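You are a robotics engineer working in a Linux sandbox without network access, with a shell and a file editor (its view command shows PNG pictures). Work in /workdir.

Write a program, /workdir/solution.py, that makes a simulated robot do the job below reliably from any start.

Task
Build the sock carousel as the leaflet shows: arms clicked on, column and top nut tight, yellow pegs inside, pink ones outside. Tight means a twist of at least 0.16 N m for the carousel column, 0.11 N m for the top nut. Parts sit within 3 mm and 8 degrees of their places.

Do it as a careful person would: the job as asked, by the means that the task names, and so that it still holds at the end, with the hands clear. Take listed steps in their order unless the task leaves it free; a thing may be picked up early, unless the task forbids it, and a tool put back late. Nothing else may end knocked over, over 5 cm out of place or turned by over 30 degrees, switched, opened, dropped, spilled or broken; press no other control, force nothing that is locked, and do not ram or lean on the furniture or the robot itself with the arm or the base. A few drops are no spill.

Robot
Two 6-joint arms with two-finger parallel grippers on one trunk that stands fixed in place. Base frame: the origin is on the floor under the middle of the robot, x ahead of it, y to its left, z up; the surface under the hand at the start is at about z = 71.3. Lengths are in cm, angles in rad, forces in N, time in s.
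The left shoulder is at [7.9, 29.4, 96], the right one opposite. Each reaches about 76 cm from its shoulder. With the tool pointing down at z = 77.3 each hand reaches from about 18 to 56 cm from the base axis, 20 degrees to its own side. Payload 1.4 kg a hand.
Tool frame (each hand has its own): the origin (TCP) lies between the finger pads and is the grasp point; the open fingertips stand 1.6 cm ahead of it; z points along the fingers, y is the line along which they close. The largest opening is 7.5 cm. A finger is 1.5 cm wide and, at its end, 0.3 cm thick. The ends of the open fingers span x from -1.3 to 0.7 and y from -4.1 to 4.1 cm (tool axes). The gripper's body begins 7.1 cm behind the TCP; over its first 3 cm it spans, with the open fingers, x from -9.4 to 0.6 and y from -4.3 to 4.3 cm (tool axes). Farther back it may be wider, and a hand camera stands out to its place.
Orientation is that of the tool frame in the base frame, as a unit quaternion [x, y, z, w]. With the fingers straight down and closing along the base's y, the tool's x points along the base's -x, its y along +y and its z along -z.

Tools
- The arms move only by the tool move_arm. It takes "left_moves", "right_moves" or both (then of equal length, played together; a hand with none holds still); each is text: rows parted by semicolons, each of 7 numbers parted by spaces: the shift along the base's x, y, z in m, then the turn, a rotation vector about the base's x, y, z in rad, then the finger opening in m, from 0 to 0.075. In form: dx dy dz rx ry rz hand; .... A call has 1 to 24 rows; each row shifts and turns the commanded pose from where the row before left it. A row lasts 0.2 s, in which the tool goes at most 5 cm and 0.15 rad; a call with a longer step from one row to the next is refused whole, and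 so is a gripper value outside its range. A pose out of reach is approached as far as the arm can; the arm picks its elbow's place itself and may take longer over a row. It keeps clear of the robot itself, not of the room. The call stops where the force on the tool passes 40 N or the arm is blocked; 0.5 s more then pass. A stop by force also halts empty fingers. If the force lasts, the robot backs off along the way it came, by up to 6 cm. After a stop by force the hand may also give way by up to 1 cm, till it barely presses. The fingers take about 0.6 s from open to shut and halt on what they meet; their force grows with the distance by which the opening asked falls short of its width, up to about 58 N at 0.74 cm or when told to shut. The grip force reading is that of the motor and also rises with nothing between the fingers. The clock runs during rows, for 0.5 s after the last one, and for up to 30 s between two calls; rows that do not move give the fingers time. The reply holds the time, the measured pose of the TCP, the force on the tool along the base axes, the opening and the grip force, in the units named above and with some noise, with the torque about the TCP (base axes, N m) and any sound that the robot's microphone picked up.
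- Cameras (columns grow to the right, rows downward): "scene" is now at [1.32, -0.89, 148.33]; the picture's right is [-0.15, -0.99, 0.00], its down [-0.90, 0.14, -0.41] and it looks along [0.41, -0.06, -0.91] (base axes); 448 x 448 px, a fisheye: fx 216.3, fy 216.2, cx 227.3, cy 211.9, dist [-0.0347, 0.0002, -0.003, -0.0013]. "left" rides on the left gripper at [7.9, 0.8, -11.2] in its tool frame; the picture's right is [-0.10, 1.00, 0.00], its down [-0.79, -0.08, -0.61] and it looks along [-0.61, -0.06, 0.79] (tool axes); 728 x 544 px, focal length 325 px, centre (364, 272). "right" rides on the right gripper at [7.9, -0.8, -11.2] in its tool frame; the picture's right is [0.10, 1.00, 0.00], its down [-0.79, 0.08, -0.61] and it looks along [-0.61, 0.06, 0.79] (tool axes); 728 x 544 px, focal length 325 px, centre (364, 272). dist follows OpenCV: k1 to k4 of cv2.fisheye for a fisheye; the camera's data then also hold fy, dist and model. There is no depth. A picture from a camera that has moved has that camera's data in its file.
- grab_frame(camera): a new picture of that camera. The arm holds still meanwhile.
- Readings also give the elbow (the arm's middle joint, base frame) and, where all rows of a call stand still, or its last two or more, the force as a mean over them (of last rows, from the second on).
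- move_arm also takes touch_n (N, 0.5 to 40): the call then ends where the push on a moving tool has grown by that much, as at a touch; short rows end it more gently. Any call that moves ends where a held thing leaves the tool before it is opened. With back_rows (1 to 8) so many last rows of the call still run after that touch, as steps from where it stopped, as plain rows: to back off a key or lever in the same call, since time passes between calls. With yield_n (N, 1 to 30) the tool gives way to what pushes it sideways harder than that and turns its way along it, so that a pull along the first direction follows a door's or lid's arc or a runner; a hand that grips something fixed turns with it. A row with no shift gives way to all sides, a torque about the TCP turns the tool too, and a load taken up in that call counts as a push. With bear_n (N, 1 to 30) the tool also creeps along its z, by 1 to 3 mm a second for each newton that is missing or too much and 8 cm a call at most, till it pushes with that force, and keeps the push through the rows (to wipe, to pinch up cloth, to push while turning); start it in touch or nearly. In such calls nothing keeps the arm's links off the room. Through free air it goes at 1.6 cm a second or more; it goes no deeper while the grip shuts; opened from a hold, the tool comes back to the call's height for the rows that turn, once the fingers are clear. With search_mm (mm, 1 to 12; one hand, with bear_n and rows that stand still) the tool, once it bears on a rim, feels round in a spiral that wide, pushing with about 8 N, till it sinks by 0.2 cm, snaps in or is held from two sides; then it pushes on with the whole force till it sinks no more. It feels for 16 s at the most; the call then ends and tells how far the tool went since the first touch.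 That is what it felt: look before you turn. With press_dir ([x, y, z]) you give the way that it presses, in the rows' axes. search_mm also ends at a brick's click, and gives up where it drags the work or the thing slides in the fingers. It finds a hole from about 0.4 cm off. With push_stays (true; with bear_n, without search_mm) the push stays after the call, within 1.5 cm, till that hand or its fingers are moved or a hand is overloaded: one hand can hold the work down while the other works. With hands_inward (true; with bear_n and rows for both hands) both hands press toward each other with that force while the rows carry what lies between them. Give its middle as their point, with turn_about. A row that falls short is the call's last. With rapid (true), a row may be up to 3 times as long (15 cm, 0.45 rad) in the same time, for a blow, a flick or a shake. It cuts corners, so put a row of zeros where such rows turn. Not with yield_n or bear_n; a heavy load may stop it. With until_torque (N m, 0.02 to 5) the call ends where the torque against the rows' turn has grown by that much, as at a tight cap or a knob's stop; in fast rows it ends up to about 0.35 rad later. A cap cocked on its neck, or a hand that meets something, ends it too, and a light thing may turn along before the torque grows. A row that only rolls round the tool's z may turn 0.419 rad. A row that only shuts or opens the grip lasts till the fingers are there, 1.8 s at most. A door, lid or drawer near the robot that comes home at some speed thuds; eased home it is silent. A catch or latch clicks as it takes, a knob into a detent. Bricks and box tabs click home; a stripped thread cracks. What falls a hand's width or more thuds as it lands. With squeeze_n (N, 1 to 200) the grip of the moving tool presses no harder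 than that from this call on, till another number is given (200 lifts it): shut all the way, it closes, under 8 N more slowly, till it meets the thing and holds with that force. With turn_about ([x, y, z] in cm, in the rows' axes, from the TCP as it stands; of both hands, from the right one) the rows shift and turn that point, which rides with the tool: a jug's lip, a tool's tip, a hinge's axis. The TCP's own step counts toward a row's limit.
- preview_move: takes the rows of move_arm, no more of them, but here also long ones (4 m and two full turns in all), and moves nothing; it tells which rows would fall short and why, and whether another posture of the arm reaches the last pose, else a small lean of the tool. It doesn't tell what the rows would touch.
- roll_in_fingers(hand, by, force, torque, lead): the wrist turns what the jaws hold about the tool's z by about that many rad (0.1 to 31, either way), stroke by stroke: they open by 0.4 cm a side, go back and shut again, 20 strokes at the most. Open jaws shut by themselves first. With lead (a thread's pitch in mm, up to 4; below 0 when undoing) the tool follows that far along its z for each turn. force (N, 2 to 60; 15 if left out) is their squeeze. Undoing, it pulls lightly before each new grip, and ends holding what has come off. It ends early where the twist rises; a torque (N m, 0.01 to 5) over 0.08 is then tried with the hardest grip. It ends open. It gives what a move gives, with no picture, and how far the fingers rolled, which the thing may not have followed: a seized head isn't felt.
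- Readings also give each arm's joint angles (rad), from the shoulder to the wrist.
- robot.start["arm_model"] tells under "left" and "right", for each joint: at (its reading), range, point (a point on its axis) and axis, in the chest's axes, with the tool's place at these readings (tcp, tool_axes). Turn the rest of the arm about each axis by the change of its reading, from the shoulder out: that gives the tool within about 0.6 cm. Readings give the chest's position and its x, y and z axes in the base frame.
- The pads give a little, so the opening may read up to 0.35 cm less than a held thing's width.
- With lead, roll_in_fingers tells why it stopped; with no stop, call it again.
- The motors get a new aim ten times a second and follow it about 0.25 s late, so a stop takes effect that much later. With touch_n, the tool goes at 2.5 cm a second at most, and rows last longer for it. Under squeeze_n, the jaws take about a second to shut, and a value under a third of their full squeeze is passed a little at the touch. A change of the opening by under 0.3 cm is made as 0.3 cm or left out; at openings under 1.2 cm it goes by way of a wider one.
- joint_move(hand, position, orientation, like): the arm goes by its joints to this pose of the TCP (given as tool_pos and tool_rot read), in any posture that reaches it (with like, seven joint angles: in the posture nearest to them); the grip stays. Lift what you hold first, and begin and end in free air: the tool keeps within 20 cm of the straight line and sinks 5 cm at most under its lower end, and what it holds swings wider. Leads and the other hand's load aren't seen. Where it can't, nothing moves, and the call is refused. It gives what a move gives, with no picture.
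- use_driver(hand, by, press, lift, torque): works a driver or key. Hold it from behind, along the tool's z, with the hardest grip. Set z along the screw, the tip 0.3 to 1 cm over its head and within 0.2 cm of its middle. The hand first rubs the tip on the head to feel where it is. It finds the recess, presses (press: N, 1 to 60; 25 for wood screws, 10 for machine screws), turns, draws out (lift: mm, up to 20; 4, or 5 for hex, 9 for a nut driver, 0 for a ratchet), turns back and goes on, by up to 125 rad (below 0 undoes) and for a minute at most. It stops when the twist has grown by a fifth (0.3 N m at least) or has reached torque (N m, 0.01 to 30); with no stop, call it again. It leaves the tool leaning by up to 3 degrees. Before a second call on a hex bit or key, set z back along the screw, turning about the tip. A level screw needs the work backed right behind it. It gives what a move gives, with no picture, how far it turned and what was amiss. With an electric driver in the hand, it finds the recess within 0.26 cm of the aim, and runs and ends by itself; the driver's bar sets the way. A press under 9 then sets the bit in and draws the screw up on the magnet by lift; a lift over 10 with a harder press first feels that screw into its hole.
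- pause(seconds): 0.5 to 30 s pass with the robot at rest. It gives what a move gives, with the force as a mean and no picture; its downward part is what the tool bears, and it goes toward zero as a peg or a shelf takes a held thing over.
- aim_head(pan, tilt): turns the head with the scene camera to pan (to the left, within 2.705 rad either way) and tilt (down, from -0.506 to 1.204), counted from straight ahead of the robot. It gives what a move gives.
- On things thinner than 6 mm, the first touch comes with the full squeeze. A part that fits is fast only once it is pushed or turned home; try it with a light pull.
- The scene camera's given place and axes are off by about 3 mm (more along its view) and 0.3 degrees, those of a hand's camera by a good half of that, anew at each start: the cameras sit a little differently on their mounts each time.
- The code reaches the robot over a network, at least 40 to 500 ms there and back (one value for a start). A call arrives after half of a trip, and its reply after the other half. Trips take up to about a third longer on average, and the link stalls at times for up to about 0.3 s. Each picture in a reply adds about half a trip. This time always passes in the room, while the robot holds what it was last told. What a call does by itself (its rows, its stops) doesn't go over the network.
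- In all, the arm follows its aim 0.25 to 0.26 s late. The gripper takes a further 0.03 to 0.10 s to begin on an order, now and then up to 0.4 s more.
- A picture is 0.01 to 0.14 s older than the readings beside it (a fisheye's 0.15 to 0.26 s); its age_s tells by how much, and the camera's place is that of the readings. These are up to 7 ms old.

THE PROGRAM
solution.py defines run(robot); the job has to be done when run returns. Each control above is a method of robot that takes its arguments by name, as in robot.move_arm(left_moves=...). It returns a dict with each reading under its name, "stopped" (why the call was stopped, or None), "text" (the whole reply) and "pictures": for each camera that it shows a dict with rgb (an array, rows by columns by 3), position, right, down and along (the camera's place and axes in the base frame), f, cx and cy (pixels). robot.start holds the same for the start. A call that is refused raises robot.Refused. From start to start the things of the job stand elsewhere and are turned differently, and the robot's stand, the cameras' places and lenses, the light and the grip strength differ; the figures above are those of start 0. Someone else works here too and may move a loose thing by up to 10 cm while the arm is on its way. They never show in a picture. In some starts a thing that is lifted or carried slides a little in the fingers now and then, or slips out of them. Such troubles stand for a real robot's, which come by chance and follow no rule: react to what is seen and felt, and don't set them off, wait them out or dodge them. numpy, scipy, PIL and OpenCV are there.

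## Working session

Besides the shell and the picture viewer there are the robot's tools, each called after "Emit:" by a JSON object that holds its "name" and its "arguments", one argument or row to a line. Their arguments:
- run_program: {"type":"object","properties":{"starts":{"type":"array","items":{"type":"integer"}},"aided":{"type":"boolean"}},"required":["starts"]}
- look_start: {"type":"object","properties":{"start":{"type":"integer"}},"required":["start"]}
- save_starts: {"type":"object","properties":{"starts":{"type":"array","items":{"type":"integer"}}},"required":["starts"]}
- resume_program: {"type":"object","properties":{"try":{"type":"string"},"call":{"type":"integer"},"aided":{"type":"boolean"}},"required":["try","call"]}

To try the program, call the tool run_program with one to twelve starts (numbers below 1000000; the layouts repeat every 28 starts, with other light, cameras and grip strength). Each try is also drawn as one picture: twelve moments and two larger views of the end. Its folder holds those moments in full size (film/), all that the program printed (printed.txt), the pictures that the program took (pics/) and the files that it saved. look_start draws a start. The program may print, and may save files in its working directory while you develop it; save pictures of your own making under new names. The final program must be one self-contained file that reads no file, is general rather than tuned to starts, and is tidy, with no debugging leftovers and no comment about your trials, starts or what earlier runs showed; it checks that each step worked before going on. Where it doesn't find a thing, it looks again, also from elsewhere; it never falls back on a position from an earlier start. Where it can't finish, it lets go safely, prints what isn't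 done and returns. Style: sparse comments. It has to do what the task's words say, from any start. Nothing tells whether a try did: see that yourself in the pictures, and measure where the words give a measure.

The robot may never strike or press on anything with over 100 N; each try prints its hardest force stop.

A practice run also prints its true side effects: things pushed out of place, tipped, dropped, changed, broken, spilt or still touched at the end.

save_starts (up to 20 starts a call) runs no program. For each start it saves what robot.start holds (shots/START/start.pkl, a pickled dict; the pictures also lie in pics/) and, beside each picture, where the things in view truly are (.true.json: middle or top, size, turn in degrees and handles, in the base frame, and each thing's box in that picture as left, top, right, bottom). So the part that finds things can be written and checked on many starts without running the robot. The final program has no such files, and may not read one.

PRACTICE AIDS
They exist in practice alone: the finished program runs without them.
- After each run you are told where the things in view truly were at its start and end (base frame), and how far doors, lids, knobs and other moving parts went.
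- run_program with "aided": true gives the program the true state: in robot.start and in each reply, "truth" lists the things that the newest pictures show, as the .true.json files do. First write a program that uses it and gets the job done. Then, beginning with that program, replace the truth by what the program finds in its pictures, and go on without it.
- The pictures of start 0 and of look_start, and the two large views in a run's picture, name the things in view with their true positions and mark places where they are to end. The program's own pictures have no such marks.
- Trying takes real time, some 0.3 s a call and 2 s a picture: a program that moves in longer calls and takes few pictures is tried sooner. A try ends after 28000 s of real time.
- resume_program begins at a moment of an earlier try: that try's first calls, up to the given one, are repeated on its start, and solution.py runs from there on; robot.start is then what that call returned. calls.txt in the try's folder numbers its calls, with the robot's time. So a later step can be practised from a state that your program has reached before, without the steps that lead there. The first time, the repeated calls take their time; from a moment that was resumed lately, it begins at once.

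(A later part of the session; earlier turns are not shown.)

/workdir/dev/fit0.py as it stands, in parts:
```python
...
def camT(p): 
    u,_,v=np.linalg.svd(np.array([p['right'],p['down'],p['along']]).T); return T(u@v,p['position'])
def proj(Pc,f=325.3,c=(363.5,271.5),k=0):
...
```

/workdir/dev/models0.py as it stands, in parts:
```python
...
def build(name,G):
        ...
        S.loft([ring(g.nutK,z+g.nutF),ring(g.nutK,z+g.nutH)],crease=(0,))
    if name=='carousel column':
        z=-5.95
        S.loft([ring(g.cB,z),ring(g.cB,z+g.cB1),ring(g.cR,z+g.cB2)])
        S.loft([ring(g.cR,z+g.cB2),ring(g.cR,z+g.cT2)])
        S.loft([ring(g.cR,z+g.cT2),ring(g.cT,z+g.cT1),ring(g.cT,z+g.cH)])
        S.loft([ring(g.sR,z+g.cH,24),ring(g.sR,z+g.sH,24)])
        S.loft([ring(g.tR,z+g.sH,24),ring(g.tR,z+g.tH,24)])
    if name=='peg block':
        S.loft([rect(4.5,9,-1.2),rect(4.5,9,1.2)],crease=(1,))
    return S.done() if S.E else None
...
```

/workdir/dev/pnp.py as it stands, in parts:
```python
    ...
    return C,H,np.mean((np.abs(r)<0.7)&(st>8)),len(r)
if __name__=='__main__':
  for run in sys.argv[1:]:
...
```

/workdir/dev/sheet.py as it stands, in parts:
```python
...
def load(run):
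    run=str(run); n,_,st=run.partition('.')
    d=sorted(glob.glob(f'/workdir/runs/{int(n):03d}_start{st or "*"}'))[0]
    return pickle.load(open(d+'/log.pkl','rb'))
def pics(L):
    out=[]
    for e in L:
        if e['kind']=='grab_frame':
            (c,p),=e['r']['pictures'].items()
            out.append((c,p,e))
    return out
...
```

View /workdir/dev/a.png

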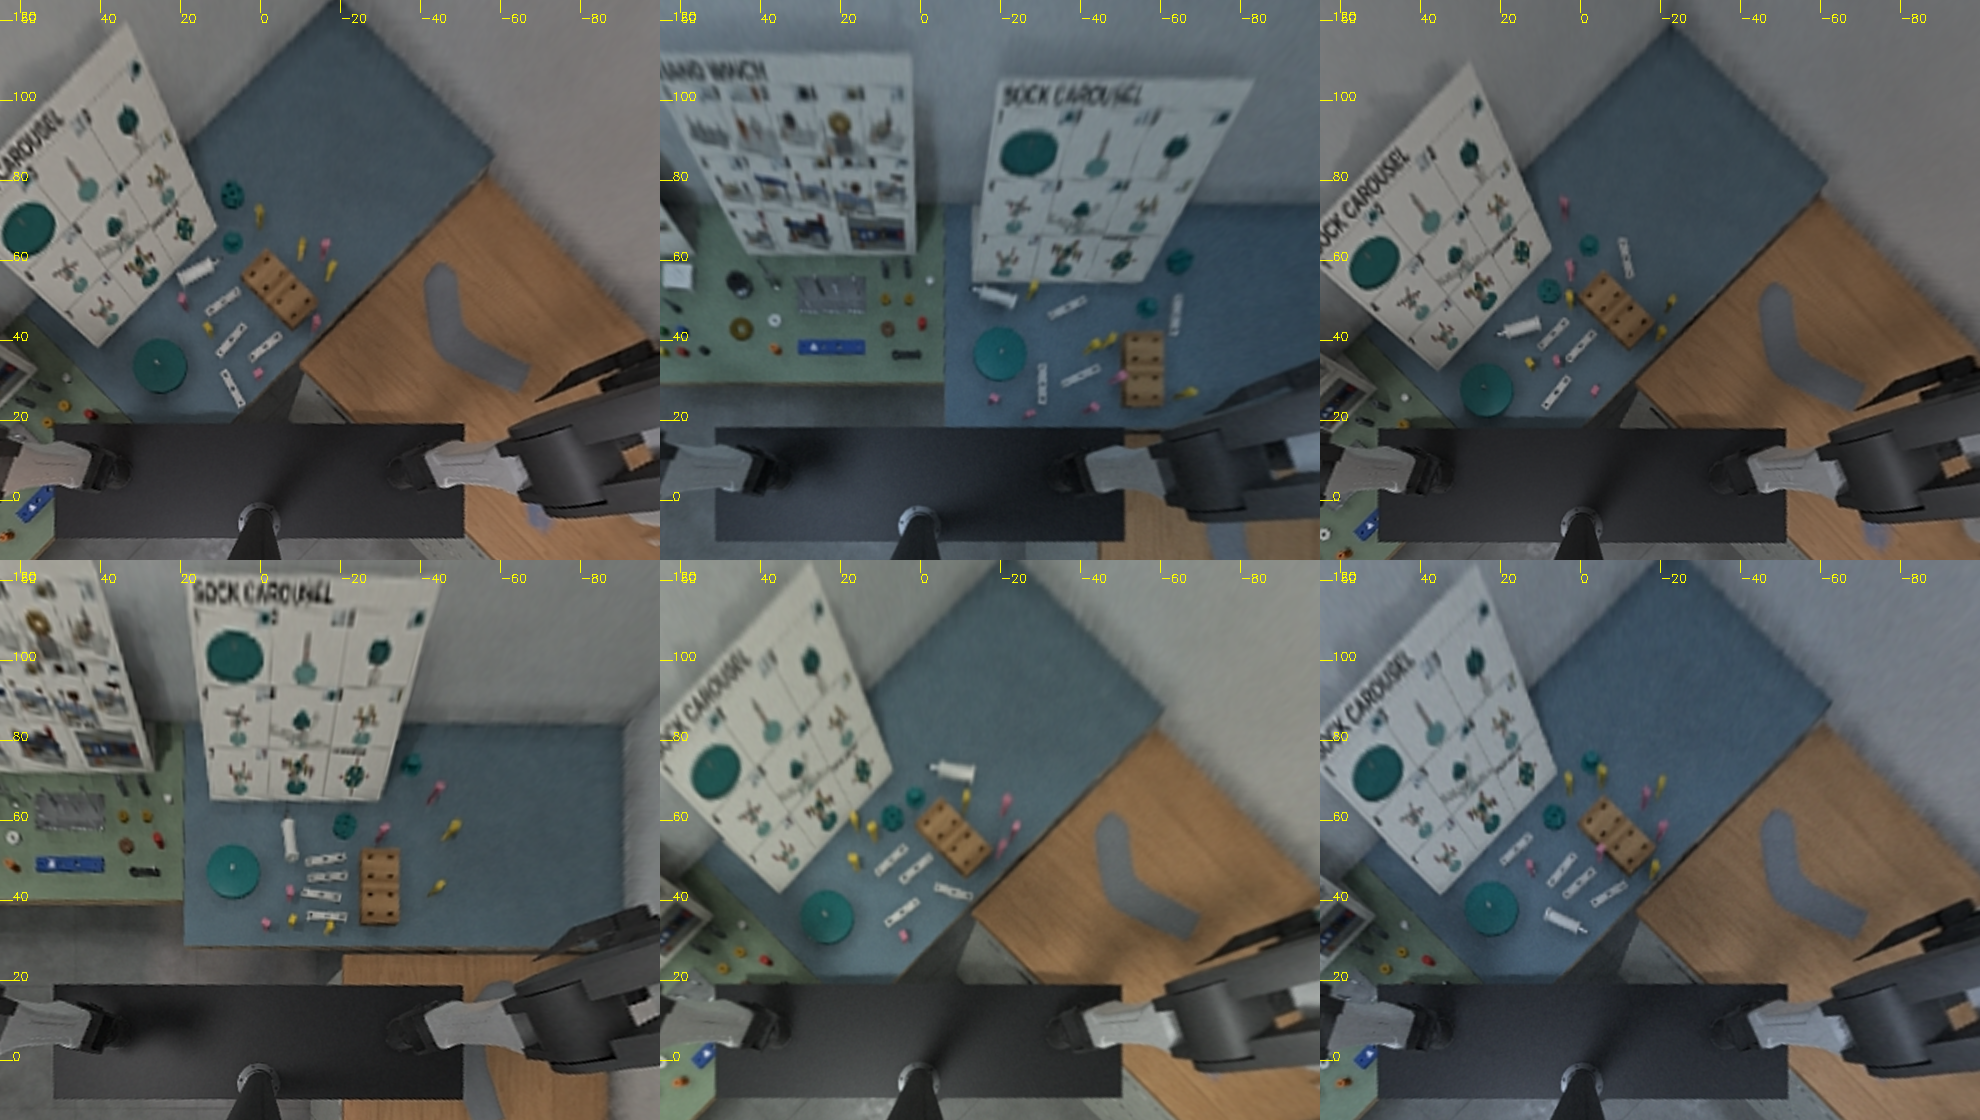

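```bash
mkdir -p /workdir/dev/src && cd /workdir/dev/src && cat > a_geom.py <<'E'
"""Builds the sock carousel: column, hub, four arms, top nut, yellow pegs inside, pink pegs outside.

Lengths are in cm and angles in rad. A pose is a 4 x 4 matrix in the base frame.
"""
from dataclasses import dataclass, field

import cv2
import numpy as np
from scipy.spatial.transform import Rotation

PI = np.pi
X, Y, Z = np.eye(3)
TABLE = 74.0


# ---------------------------------------------------------------- geometry

def spin(vector):
    vector = np.asarray(vector, float)
    return Rotation.from_rotvec(vector.reshape(-1, 3)).as_matrix().reshape(vector.shape[:-1] + (3, 3))


def angles(matrix):
    return Rotation.from_matrix(matrix.reshape(-1, 3, 3)).as_rotvec().reshape(matrix.shape[:-1])


def pose(at=(0, 0, 0), turn=(0, 0, 0)):
    at, turn = np.broadcast_arrays(np.asarray(at, float), np.asarray(turn, float))
    out = np.zeros(at.shape[:-1] + (4, 4))
    out[..., :3, :3], out[..., :3, 3], out[..., 3, 3] = spin(turn), at, 1
    return out


def about(axis, angle):
    return pose(turn=np.multiply.outer(angle, axis))


def inverse(frame):
    return np.linalg.inv(frame)


def carry(frame, points):
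    return points @ np.swapaxes(frame[..., :3, :3], -1, -2) + frame[..., None, :3, 3]


def point(frame, local):
    return frame[..., :3, :3] @ np.asarray(local, float) + frame[..., :3, 3]


def nudge(frame, step):
    """Shifts a pose and turns it about its own origin, both along the base axes."""
    step = np.asarray(step, float)
    out = pose(frame[..., :3, 3] + step[..., :3], step[..., 3:])
    out[..., :3, :3] = out[..., :3, :3] @ frame[..., :3, :3]
    return out


def shifted(frame, shift):
    return pose(shift) @ frame


def gap(frame, origin):
    """The step that nudges origin into frame."""
    turn = frame[..., :3, :3] @ np.swapaxes(origin[..., :3, :3], -1, -2)
    return np.concatenate([frame[..., :3, 3] - origin[..., :3, 3], angles(turn)], -1)


def length(vector):
    return np.linalg.norm(vector, axis=-1)


def unit(vector):
    return vector / (length(vector)[..., None] + 1e-12)


def skew(vector):
    return np.swapaxes(np.cross(vector[..., None, :], np.eye(3)), -1, -2)


def lever(arm):
    """Takes a step about one point to the same step about the point that lies arm away."""
    out = np.tile(np.eye(6), arm.shape[:-1] + (1, 1))
    out[..., :3, 3:] = -skew(arm)
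    return out


def both(rotation):
    out = np.zeros(rotation.shape[:-2] + (6, 6))
    out[..., :3, :3] = out[..., 3:, 3:] = rotation
    return out


def heading(vector):
    return np.arctan2(vector[..., 1], vector[..., 0])


def wrap(angle, period=2 * PI):
    return (angle + period / 2) % period - period / 2


def outward(angle):
    return np.stack([np.cos(angle), np.sin(angle), np.zeros_like(angle)], -1)


E
cat > b_shapes.py <<'E'
# ---------------------------------------------------------------- the parts

def ring(radius, z, sides=32):
    return radius * outward(np.arange(sides) * 2 * PI / sides) + z * Z


def oblong(half_x, half_y, z, x=0.0, y=0.0):
    return np.array([[x + a * half_x, y + b * half_y, z] for a, b in ((1, -1), (1, 1), (-1, 1), (-1, -1))])


class Shape:
    """Convex solids, each lofted through level outlines, with the edges that a picture can show."""

    def __init__(self):
        self.solids, self.planes, self.holes, self.edge_list = [], [], [], []

    def solid(self, *levels, creases=(), outline=True):
        levels = np.array(levels)
        following = np.roll(levels, -1, 1)
        sides = unit(np.cross(following[:-1] - levels[:-1], levels[1:] - levels[:-1]))
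        top = np.tile(Z, (1, levels.shape[1], 1))
        faces = np.concatenate([-top, sides, top])
        for i, k in np.ndindex(levels.shape[:2]):
            if outline or i in creases:
                self.edge_list.append((levels[i, k], following[i, k], faces[i, k], faces[i + 1, k], i in creases))
            if outline and i + 1 < len(levels):
                self.edge_list.append((levels[i, k], levels[i + 1, k], sides[i, k - 1], sides[i, k], False))
        self.solids.append(levels.reshape(-1, 3))
        self.planes.append((np.vstack([sides.reshape(-1, 3), -Z, Z]),
                            np.r_[(sides * levels[:-1]).sum(2).ravel(), -levels[0, 0, 2], levels[-1, 0, 2]]))
        return self.finish()

    def hole(self, rim, facing=Z):
        self.holes.append((rim, facing))
        self.edge_list += [(a, b, facing, facing, True) for a, b in zip(rim, np.roll(rim, -1, 0))]
        return self.finish()

    def finish(self):
        self.start, self.end, self.face_a, self.face_b, self.crease = map(np.array, zip(*self.edge_list))
        self.corners = np.vstack(self.solids)
        self.middle = (self.corners.min(0) + self.corners.max(0)) / 2
        self.radius = length(self.corners - self.middle).max()
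        return self

    def hides(self, points, eye, margin=-0.01):
        hidden = np.zeros(len(points), bool)
        for normals, offsets in self.planes:
            slope = (eye - points) @ normals.T + 1e-12
            reach = (offsets + margin - points @ normals.T) / slope
            hidden |= np.where(slope < 0, reach, 0).max(1) < np.where(slope > 0, reach, 1).min(1)
        return hidden

    def edges(self, eye, step):
        """Points on the edges seen from eye, with the edges' directions."""
        sight = eye - (self.start + self.end) / 2
        a, b = (sight * self.face_a).sum(1) > 0, (sight * self.face_b).sum(1) > 0
        shown = np.flatnonzero((a != b) | (self.crease & a & b))
        span = self.end[shown] - self.start[shown]
        count = np.maximum(1, np.round(length(span) / step - 1)).astype(int)
        index = np.repeat(np.arange(len(shown)), count)
        share = (np.arange(len(index)) - (np.cumsum(count) - count)[index] + 1) / (count[index] + 1)
        points = self.start[shown][index] + span[index] * share[:, None]
        free = ~self.hides(points, eye)
        return points[free], unit(span)[index][free], np.minimum(1, length(span) / count / step)[index][free]

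    def on_table(self, frame):
        return shifted(frame, (TABLE - carry(frame, self.corners)[:, 2].min()) * Z)


FOOT_TOP, STUD_TOP = 1.28, 3.6
COLLAR_TOP, SPINDLE_TOP, COLUMN_TOP = 8.5, 10.5, 11.9
HUB_TOP, PIN_TOP, PIN_RADIUS = 1.13, 2.1, 1.95
ARM_TOP, ARM_END, PIN_HOLE = 1.0, 4.9, -4.03
PEG_HOLES = {'yellow': -0.03, 'pink': 3.67}
PEG_NECK, PEG_TOP = 4.1, 5.3
NUT_TOP = 2.0


def foot_shape():
    return (Shape().solid(ring(6.6, 0, 64), ring(6.6, FOOT_TOP - 0.1, 64), ring(6.5, FOOT_TOP, 64))
            .solid(ring(0.38, FOOT_TOP, 12), ring(0.38, STUD_TOP - 0.1, 12), ring(0.28, STUD_TOP, 12), creases=[0]))


def column_shape():
    return (Shape().solid(ring(1.69, 0), ring(1.69, 0.4), ring(1.32, 0.93))
            .solid(ring(1.32, 0.93), ring(1.32, 7.8))
            .solid(ring(1.32, 7.8), ring(1.61, 8.05), ring(1.61, COLLAR_TOP))
            .solid(ring(0.5, COLLAR_TOP, 16), ring(0.5, SPINDLE_TOP, 16))
            .solid(ring(0.28, SPINDLE_TOP, 12), ring(0.28, COLUMN_TOP, 12)))


def hub_shape():
    shape = Shape().solid(ring(2.9, 0, 48), ring(2.9, HUB_TOP, 48), creases=[1])
    for x, y, _ in ring(PIN_RADIUS, 0, 4):
        shape.solid(oblong(0.38, 0.38, HUB_TOP, x, y), oblong(0.38, 0.38, PIN_TOP - 0.1, x, y),
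                    oblong(0.28, 0.28, PIN_TOP, x, y), creases=[0, 1])
    return shape.hole(ring(0.5, HUB_TOP, 16)).hole(ring(0.5, 0, 16), -Z)


def arm_shape():
    shape = Shape().solid(oblong(ARM_END, 0.9, 0), oblong(ARM_END, 0.9, ARM_TOP), creases=[1], outline=False)
    shape.hole(oblong(0.42, 0.42, ARM_TOP, PIN_HOLE))
    for x in PEG_HOLES.values():
        shape.hole(oblong(0.64, 0.44, ARM_TOP, x))
    return shape


def nut_shape():
    return (Shape().solid(ring(2.6, 0, 48), ring(2.6, 0.28, 48), creases=[1])
            .solid(ring(1.3, 0.28), ring(1.3, NUT_TOP), creases=[0]))


def peg_shape():
    return (Shape().solid(oblong(0.3, 0.37, 0), oblong(0.59, 0.38, 0.66), oblong(0.59, 0.38, PEG_NECK))
            .solid(oblong(0.92, 0.62, PEG_NECK), oblong(0.99, 0.69, PEG_NECK + 0.07),
                   oblong(0.99, 0.69, PEG_TOP - 0.07), oblong(0.92, 0.62, PEG_TOP)))


@dataclass(eq=False)
class Kind:
    """rests: the ways it lies on a table, each with the yaws to try and a handicap; fold: its symmetry about z."""
    name: str
    colour: str
    count: int
    shape: Shape
    fold: int
    rests: list

    def like(self, frame, model):
        """The same pose, turned by the part's symmetry to lie nearest to model."""
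        local = frame[:3, :3].T @ model[:3, :3]
        angle = np.arctan2(local[1, 0] - local[0, 1], local[0, 0] + local[1, 1])
        return frame @ about(Z, angle - wrap(angle, 2 * PI / self.fold) if self.fold else angle)


def yaws(count, span):
    return np.arange(count) * span / count


UPRIGHT, FLIPPED = np.eye(4), about(X, PI)
PEG_RESTS = [(UPRIGHT, yaws(12, PI), 0), (about(X, PI / 2 - 0.07), yaws(24, 2 * PI), 0.04),
             (about(Y, PI / 2 - 0.115), yaws(24, 2 * PI), 0.06)]
FOOT = Kind('foot', 'teal', 1, foot_shape(), 0, [(UPRIGHT, [0], 0)])
COLUMN = Kind('column', 'white', 1, column_shape(), 0,
              [(about(Y, PI / 2 + 0.01), yaws(36, 2 * PI), 0), (UPRIGHT, [0], 0)])
HUB = Kind('hub', 'teal', 1, hub_shape(), 4, [(UPRIGHT, yaws(8, PI / 2), 0)])
ARM = Kind('arm', 'white', 4, arm_shape(), 1, [(UPRIGHT, yaws(48, 2 * PI), 0)])
NUT = Kind('nut', 'teal', 1, nut_shape(), 0, [(UPRIGHT, [0], 0)])
PEGS = {colour: Kind(colour + ' peg', colour, 4, peg_shape(), 2, PEG_RESTS) for colour in PEG_HOLES}
BLOCK = Kind('peg block', 'wood', 1, Shape().solid(oblong(4.5, 9, 0), oblong(4.5, 9, 2.4), creases=[1]), 2,
             [(UPRIGHT, yaws(30, PI), 0)])
KINDS = [FOOT, COLUMN, HUB, ARM, NUT, *PEGS.values(), BLOCK]


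E
cat > c_vision.py <<'E'
# ---------------------------------------------------------------- pictures

def finger_shape(side):
    def level(back, front, thickness, z):
        return oblong((front - back) / 2, thickness / 2, z, (front + back) / 2, side * thickness / 2)
    return (Shape().solid(level(-2.2, 0.6, 0.6, 0), level(-0.7, 0.45, 0.3, 1.6))
            .solid(level(-4.0, 0.65, 1.3, -2), level(-2.2, 0.6, 0.6, 0))
            .solid(level(-6.3, 0.7, 2.6, -4), level(-4.0, 0.65, 1.3, -2))
            .solid(level(-10, 0.7, 2.6, -8), level(-10, 0.7, 2.6, -5.3), level(-6.3, 0.7, 2.6, -4)))


FINGERS = {side: finger_shape(side) for side in (-1, 1)}
PALM = Shape().solid(oblong(5.5, 5, -12, -4.8), oblong(5.5, 5, -5.7, -4.8))


def camera_pose(shot):
    frame = pose(shot['position'])
    u, _, v = np.linalg.svd(np.array([shot['right'], shot['down'], shot['along']]).T)
    frame[:3, :3] = u @ v
    return frame


def grow(mask, pixels):
    size = 2 * abs(int(pixels)) + 1
    kernel = cv2.getStructuringElement(cv2.MORPH_ELLIPSE, (size, size))
    return (cv2.dilate if pixels > 0 else cv2.erode)(mask.astype(np.uint8), kernel) > 0


class Picture:
    """A pinhole picture with its colour masks. free tells where nothing known is in the way."""

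    def __init__(self, rgb, camera, focal, centre, grey):
        self.rgb, self.camera, self.focal, self.centre = rgb.astype(np.float32), camera, focal, np.array(centre)
        self.size = np.array(rgb.shape[1::-1])
        smooth = cv2.GaussianBlur(self.rgb, (0, 0), 0.8) * (grey.mean() / grey) + 3
        red, blue = np.log(smooth[..., 0] / smooth[..., 1]), np.log(smooth[..., 2] / smooth[..., 1])
        light = smooth.mean(2)
        table = (red < -0.1) & (red > -0.33) & (blue > 0.03)
        self.light = np.median(light[table]) if table.mean() > 0.02 else 2 * grey.mean()
        self.masks = {'table': table, 'teal': red < -0.42, 'pink': (red > 0.17) & (blue > 0.02),
                      'yellow': (blue < -0.6) & (red < 0.35), 'wood': (red > 0.12) & (blue < -0.18) & (blue > -0.6),
                      'white': (np.abs(red) < 0.085) & (np.abs(blue) < 0.09) & (light > 0.8 * self.light)}
        self.free = np.ones(table.shape, bool)
        self.view = None

    @property
    def eye(self):
        return self.camera[:3, 3]

    def project(self, points):
        local = (points - self.eye) @ self.camera[:3, :3]
        return local[..., :2] / np.maximum(local[..., 2:], 0.5) * self.focal + self.centre

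    def depth(self, points):
        return (points - self.eye) @ self.camera[:3, 2]

    def cast(self, pixel, height):
        ray = self.camera[:3, :3] @ np.r_[(pixel - self.centre) / self.focal, 1]
        return self.eye + ray * (height - self.eye[2]) / min(ray[2], -1e-3)

    def is_free(self, pixels, border=4):
        inside = ((pixels >= border) & (pixels < self.size - border)).all(-1)
        index = np.clip(pixels, 0, self.size - 1).astype(int)
        return inside & self.free[index[..., 1], index[..., 0]]

    def draw(self, shape, frame, corner=(0, 0), size=None, scale=1.0, holes=False):
        """The outline of a shape, filled, in a window of the picture."""
        mask = np.zeros(tuple(self.size if size is None else size)[::-1], np.uint8)

        def fill(points, value):
            pixels = (self.project(carry(frame, points)) - corner + 0.5) * scale - 0.5
            cv2.fillConvexPoly(mask, cv2.convexHull(np.int32(pixels.clip(-5000, 5000) * 16)), value, cv2.LINE_8, 4)
        for solid in shape.solids:
            fill(solid, 1)
        for rim, facing in shape.holes if holes else ():
            if (self.eye - point(frame, rim[0])) @ frame[:3, :3] @ facing > 0:
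                fill(rim, 0)
        return mask > 0

    def window(self, shape, frame, margin):
        pixels = self.project(carry(frame, shape.corners)).clip(-300, self.size + 300)
        corner = np.floor(pixels.min(0) - margin).astype(int)
        return corner, np.ceil(pixels.max(0) + margin).astype(int) - corner

    def cover(self, shape, frame, margin):
        self.free &= ~grow(self.draw(shape, frame), margin)

    def cover_hand(self, tool, opening):
        self.cover(PALM, tool, 8)
        for side, finger in FINGERS.items():
            self.cover(finger, tool @ pose(side * opening / 2 * Y), 5)


def crop(image, corner, size):
    return cv2.warpAffine(image.astype(np.float32), np.float32([[1, 0, -corner[0]], [0, 1, -corner[1]]]),
                          (int(size[0]), int(size[1])), flags=cv2.INTER_NEAREST)


def find_edges(picture, pixels, normals, reach):
    """Distance along each normal to the nearest strong edge, and its strength."""
    steps = np.arange(-reach - 2, reach + 2.01, 0.5)
    along = np.c_[-normals[:, 1], normals[:, 0]]
    profile = 0
    for side in (-1, 0, 1):
        at = np.float32(pixels[:, None] + steps[:, None] * normals[:, None] + side * along[:, None])
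        profile = profile + cv2.remap(picture.rgb, at[..., 0], at[..., 1], cv2.INTER_LINEAR) / 3
    rise, steps = length(profile[:, 4:] - profile[:, :-4]) * 95 / picture.light, steps[2:-2]
    peak = np.zeros_like(rise)
    peak[:, 1:-1] = (rise[:, 1:-1] >= rise[:, :-2]) & (rise[:, 1:-1] > rise[:, 2:])
    best = (rise * peak * np.exp(-0.8 * (steps / reach) ** 2)).argmax(1).clip(1, len(steps) - 2)
    rows = np.arange(len(best))
    a, b, c = (rise[rows, best + k] for k in (-1, 0, 1))
    return steps[best] + (0.25 * (a - c) / np.minimum(a - 2 * b + c, -1e-6)).clip(-0.5, 0.5), b * peak[rows, best]


def edge_rows(picture, shape, frame, reach):
    """For each visible edge point: its miss in pixels, how a nudge of the shape moves it, strength and share."""
    eye = point(inverse(frame), picture.eye)
    points, directions, share = shape.edges(eye, 4 * length(eye - shape.middle) / picture.focal)
    points, directions = carry(frame, points), directions @ frame[:3, :3].T
    keep = picture.is_free(picture.project(points)) & (picture.depth(points) > 2)
    if keep.sum() < 6:
        return np.zeros(0), np.zeros((0, 6)), np.zeros(0), np.zeros(0)
    points, directions = points[keep], directions[keep]
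    pixels = picture.project(points)
    along = unit(picture.project(points + 1e-3 * directions) - pixels)
    normals = np.c_[-along[:, 1], along[:, 0]]
    miss, strength = find_edges(picture, pixels, normals, reach)
    slope = np.c_[normals * picture.focal, -(normals * (pixels - picture.centre)).sum(1)]
    slope = slope / picture.depth(points)[:, None] @ picture.camera[:3, :3].T
    return miss, np.c_[slope, np.cross(points - frame[:3, 3], slope)], strength, share[keep]


def stiffness(spread, axes=np.eye(3)):
    return both(axes) @ np.diag(1.0 / np.square(spread)) @ both(axes).T


@dataclass
class Fit:
    """frame with the information and pull of the edges about it, and the share of edges that were met."""
    frame: np.ndarray
    information: np.ndarray
    pull: np.ndarray
    met: float
    count: float


def fit(pictures, shape, start, prior, centre=None, reaches=(5, 4, 3, 2, 2)):
    """Moves a shape from start until its edges lie on those of the pictures; prior holds it to centre."""
    frame, centre = start, start if centre is None else centre
    for reach in reaches:
        miss, rows, strength, share = map(np.concatenate, zip(*(edge_rows(p, shape, frame, reach) for p in pictures)))
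        step, rest = np.zeros(6), miss
        for _ in range(4):
            weight = share * np.minimum(strength / 25, 1) ** 2 / (1 + (3 * rest / reach) ** 2) ** 2
            information, pull = rows.T @ (rows * weight[:, None]), rows.T @ (weight * miss)
            step = np.linalg.solve(information + prior, pull + prior @ gap(centre, frame))
            rest = miss - rows @ step
        frame = nudge(frame, step)
    met = (share * (np.abs(rest) < 0.9) * np.minimum(strength / 15, 1)).sum() / (share.sum() + 1)
    return Fit(frame, information, pull - information @ step, met, share.sum())


def coverage(picture, kind, frame):
    """Shares of the outline that are in view and of the right colour, and of its border that is so too or is table."""
    if picture.depth(carry(frame, kind.shape.corners)).min() < 2:
        return 0, 0, 0, 0
    corner, size = picture.window(kind.shape, frame, 8)
    body = picture.draw(kind.shape, frame, corner, size)
    core = grow(picture.draw(kind.shape, frame, corner, size, holes=True), -1)
    border = grow(body, 5) & ~grow(body, 2)
    free, colour, table = (crop(m, corner, size) > 0
                           for m in (picture.free, picture.masks[kind.colour], picture.masks['table']))

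    def share(mask, region):
        return (mask & region).sum() / (region.sum() + 1e-3)
    return share(free, body), share(colour, core & free), share(colour, border & free), share(table, border & free)


def match_outline(picture, kind, frames, evidence, reach):
    """Slides each pose's outline over the evidence; gives the best score and shift in pixels for each."""
    middle = picture.project(point(frames[0], kind.shape.middle))
    extent = max(np.abs(picture.project(carry(frame, kind.shape.corners)) - middle).max() for frame in frames[::2])
    scale = min(1.0, 30 / extent)
    half, reach = int(extent * scale) + 5, int(reach * scale) + 2
    corner = middle + 0.5 - (half + reach) / scale
    warp = np.float32([[scale, 0, (0.5 - corner[0]) * scale - 0.5], [0, scale, (0.5 - corner[1]) * scale - 0.5]])
    patch = cv2.warpAffine(evidence, warp, (2 * (half + reach),) * 2)
    found = []
    for frame in frames:
        body = picture.draw(kind.shape, frame, corner + reach / scale, (2 * half, 2 * half), scale, holes=True)
        border = grow(body, 3) & ~body
        template = np.float32(body / (body.sum() + 1) - border / (border.sum() + 1))
        _, score, _, best = cv2.minMaxLoc(cv2.matchTemplate(patch, template, cv2.TM_CCORR))
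        found.append((score, (np.array(best) - reach) / scale))
    return found


@dataclass
class Sighting:
    kind: Kind
    frame: np.ndarray
    fit: Fit
    score: float
    seen: float


def lying_at(kind, rest, yaw, place):
    frame = kind.shape.on_table(about(Z, yaw) @ rest)
    return shifted(frame, (place - point(frame, kind.shape.middle)) * (X + Y))


def guesses(picture, kind, evidence, pixel, reach, area):
    for rest, turns, handicap in kind.rests:
        height = point(kind.shape.on_table(rest), kind.shape.middle)[2]
        place = picture.cast(pixel, height)
        if not kind.shape.radius + 1 < picture.depth(place) < 150:
            continue
        first = lying_at(kind, rest, 0, place)
        if not 0.3 < area / (picture.draw(kind.shape, first).sum() + 1) < 6:
            continue
        frames = pose(place) @ about(Z, np.array(turns)) @ pose(-place) @ first
        found = match_outline(picture, kind, frames, evidence, reach)
        order = np.argsort([-score for score, _ in found])
        picks = list(order[:1])
        if kind in (ARM, COLUMN) and len(turns) > 1:
            picks.append((order[0] + len(turns) // 2) % len(turns))
        for k in order[:4] if kind is HUB else picks:
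            if found[k][0] > 0.35:
                yield lying_at(kind, rest, turns[k], picture.cast(pixel + found[k][1], height)), handicap


def judge(picture, kind, guess, handicap, slack):
    result = fit([picture], kind.shape, guess, stiffness([1, 1, 0.03 + slack, *[0.005 + slack / 12] * 2, 0.3]))
    seen, inside, outside, table = coverage(picture, kind, result.frame)
    score = (inside - outside + result.met) / 2 - handicap - max(0, 0.25 - table) * 2 - max(0, 0.7 - seen)
    score -= 0.03 * ((result.frame[2, 3] - guess[2, 3]) / (0.1 + slack)) ** 2
    middle = point(result.frame, kind.shape.middle)
    place = picture.cast(picture.project(middle), point(guess, kind.shape.middle)[2])
    frame = about(Z, gap(result.frame, guess)[5]) @ guess
    return Sighting(kind, shifted(frame, place - point(frame, kind.shape.middle)), result, score, seen)


def detect(picture, room, slack, kinds=KINDS):
    """The parts that rest on the table in a picture whose camera is known to within slack."""
    sightings = []
    for colour in dict.fromkeys(kind.colour for kind in kinds):
        mask = picture.masks[colour] & picture.free
        if colour == 'white':
            mask &= ~picture.draw(room.leaflet, room.frame)
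        mask = grow(grow(grow(mask, 1), -2), 1)
        evidence = np.float32(mask) + 0.45 * (~picture.free | picture.masks['pink'] | picture.masks['yellow']) * ~mask
        evidence = cv2.GaussianBlur(np.float32(evidence), (0, 0), 0.7)
        for _ in range(3):
            count, labels, boxes, centres = cv2.connectedComponentsWithStats(np.uint8(mask))
            for k in range(1, count):
                area, blob = boxes[k, 4], labels == k
                if area < 50 or not room.holds(picture.cast(centres[k], TABLE + 1), -1.5 - 2 * slack):
                    continue
                options = [judge(picture, kind, guess, handicap, slack) for kind in kinds if kind.colour == colour
                           for guess, handicap in guesses(picture, kind, evidence, centres[k],
                                                          boxes[k, 2:4].max() / 2, area)]
                best = max(options, key=lambda option: option.score, default=None)
                if best and best.score > 0.5 and room.holds(best.frame[:3, 3], -0.5 - 2 * slack):
                    sightings.append(best)
                    taken = grow(picture.draw(best.kind.shape, best.fit.frame), 3)
                    evidence[taken] = np.minimum(evidence[taken], 0.3)
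                    blob &= taken
                mask &= ~blob
            mask = grow(grow(mask, -2), 2)
    return sightings


# ---------------------------------------------------------------- the room

def plan_view(shot, scale=6):
    """The fisheye's picture as a pinhole would take it that looks straight down."""
    fisheye = camera_pose(shot)
    eye = fisheye[:3, 3]
    xs, ys = np.meshgrid(np.arange(125, -5, -1 / scale), np.arange(70, -100, -1 / scale), indexing='ij')
    local = (np.dstack([xs, ys, np.full_like(xs, TABLE)]) - eye) @ fisheye[:3, :3]
    off_axis = np.arctan2(length(local[..., :2]), local[..., 2])
    bent = off_axis * (1 + sum(k * off_axis ** (2 * i + 2) for i, k in enumerate(shot['dist'])))
    at = np.float32(unit(local[..., :2]) * bent[..., None] * [shot['f'], shot['fy']]
                    + [shot['cx'] - 0.5, shot['cy'] - 0.5])
    rgb = cv2.remap(shot['rgb'], at[..., 0], at[..., 1], cv2.INTER_CUBIC)
    camera = pose(eye)
    camera[:3, :3] = np.array([-Y, -X, -Z]).T
    colours = shot['rgb'].reshape(-1, 3).astype(float)
    grey = np.median(colours[colours.mean(1) > np.percentile(colours.mean(1), 70)], 0)
    return Picture(rgb, camera, scale * (eye[2] - TABLE), ((70 - eye[1]) * scale, (125 - eye[0]) * scale), grey)


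def largest(mask):
    count, labels, boxes, _ = cv2.connectedComponentsWithStats(np.uint8(mask))
    if count < 2:
        raise Trouble('the table and the leaflet are not in view')
    return labels == 1 + boxes[1:, 4].argmax()


class Room:
    """The table and the leaflet. frame lies at the leaflet's front edge, with x toward the wall behind it."""

    def __init__(self, plan):
        def on_table(mask):
            rows, columns = np.nonzero(mask[::2, ::2])
            rays = np.c_[(2 * np.c_[columns, rows] - plan.centre) / plan.focal, np.ones(len(rows))]
            return plan.eye + rays @ plan.camera[:3, :3].T * (plan.eye[2] - TABLE)
        blue = cv2.blur(np.float32(plan.masks['table'] | plan.masks['teal']), (9, 9)) > 0.5
        top = largest(grow(grow(blue, -5), 5))
        points = on_table(top)
        middle, sides, turn = cv2.minAreaRect(np.float32(points[:, :2]))
        angle = wrap(np.radians(turn) + PI / 2 * (sides[0] > sides[1]), PI)
        self.frame = pose([*middle, TABLE], angle * Z)
        paper = largest(grow(grow(grow(plan.masks['white'], 3) & ~top & self.inside(plan, top), -15), 12))
        sheet = carry(inverse(self.frame), on_table(paper))
        front = np.percentile(sheet[:, 0], 1) - 0.2
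        edge = sheet[np.abs(sheet[:, 0] - front - 2.5) < 0.5, 1]
        self.frame = self.frame @ pose([front, (edge.min() + edge.max()) / 2, 0])
        self.half = (edge.max() - edge.min()) / 2
        local = carry(inverse(self.frame), points)
        self.low, self.high = np.percentile(local[:, :2], 0.1, 0), np.percentile(local[:, :2], 99.9, 0)
        self.leaflet = Shape().solid(oblong(10, self.half, 0, 10), oblong(0.3, self.half, 26.5, 19.6))

    @staticmethod
    def inside(plan, top):
        hull = np.zeros(top.shape, np.uint8)
        cv2.fillConvexPoly(hull, cv2.convexHull(cv2.findNonZero(np.uint8(top))), 1)
        return hull > 0

    def holds(self, points, margin):
        """Whether these places lie on the open table, at least margin from its rim and from the leaflet."""
        local = (points - self.frame[:3, 3]) @ self.frame[:3, :2]
        within = ((local > self.low + margin) & (local < self.high - margin)).all(-1)
        return within & ((local[..., 0] < -margin) | (np.abs(local[..., 1]) > self.half + margin))


class Trouble(Exception):
    pass


E
cat > /workdir/dev/build.py <<'E'
import glob,sys,types
def source(extra=()):
    return ''.join(open(f).read() for f in sorted(glob.glob('/workdir/dev/src/[a-z]_*.py'))+list(extra))
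def module():
    open('/workdir/dev/lib.py','w').write(source())
if __name__=='__main__':
    module(); open('/workdir/solution.py','w').write(source(sys.argv[1:]).rstrip()+'\n')
E
cat > /workdir/dev/t_room.py <<'E'
import sys,time; sys.path.insert(0,'/workdir/dev')
import build; build.module()
from lib import *; from sheet import load,pics
def show(p,S,im=None):
    im=np.ascontiguousarray(p.rgb[...,::-1].astype(np.uint8)) if im is None else im
    for s in S:
        m=p.draw(s.kind.shape,s.fit.frame,holes=True); c,_=cv2.findContours(np.uint8(m),cv2.RETR_LIST,cv2.CHAIN_APPROX_NONE)
        cv2.drawContours(im,c,-1,(0,0,255),1); u=p.project(s.frame[:3,3]).astype(int)
        cv2.putText(im,'%s%.2f'%(s.kind.name[0],s.score),(u[0]+8,u[1]),0,.45,(0,255,255),1)
    return im
if __name__=='__main__':
  ims=[]
  for s in (0,5,13,14,15,19):
    h,shot,e=pics(load(f'9.{s}'))[0]; t=time.time()
    p=plan_view(shot); room=Room(p); t1=time.time(); S=detect(p,room,0.3)
    print(s,np.round([*room.frame[:2,3],heading(room.frame[:3,0])*57.3,room.half,*room.low,*room.high],1),t1-t,time.time()-t1,len(S))
    im=show(p,S)
    for poly in (carry(room.frame,oblong(*(room.high-room.low)/2,0,*(room.high+room.low)/2)),carry(room.frame,oblong(10,room.half,0,10))): cv2.polylines(im,[np.int32(p.project(poly))],True,(0,255,0))
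    ims.append(im[220:680,150:850])
  cv2.imwrite('dev/a.png',np.vstack([np.hstack(ims[:3]),np.hstack(ims[3:])]))
E
cd /workdir && python3 dev/t_room.py
```

```text
0 [ 53.7  25.5  45.3  21.6 -36.6 -82.6  19.5  28.3] 0.3792381286621094 1.1777825355529785 13
5 [ 54.8 -35.    0.   21.7 -37.1 -64.7  19.5  28.7] 0.29844236373901367 1.1760554313659668 14
13 [ 47.9  21.2  45.2  21.2 -35.8 -81.7  19.2  27.4] 0.22664213180541992 1.0888679027557373 15
14 [ 65.1  -9.    0.   21.3 -36.1 -81.7  18.9  27.7] 0.21842670440673828 1.419745922088623 16
15 [ 57.3  20.8  45.   21.3 -36.1 -79.5  19.3  29.1] 0.27477216720581055 1.092261791229248 13
19 [ 57.2  20.2  45.   21.4 -35.9 -81.6  20.   29.2] 0.2640526294708252 1.3222179412841797 14
```

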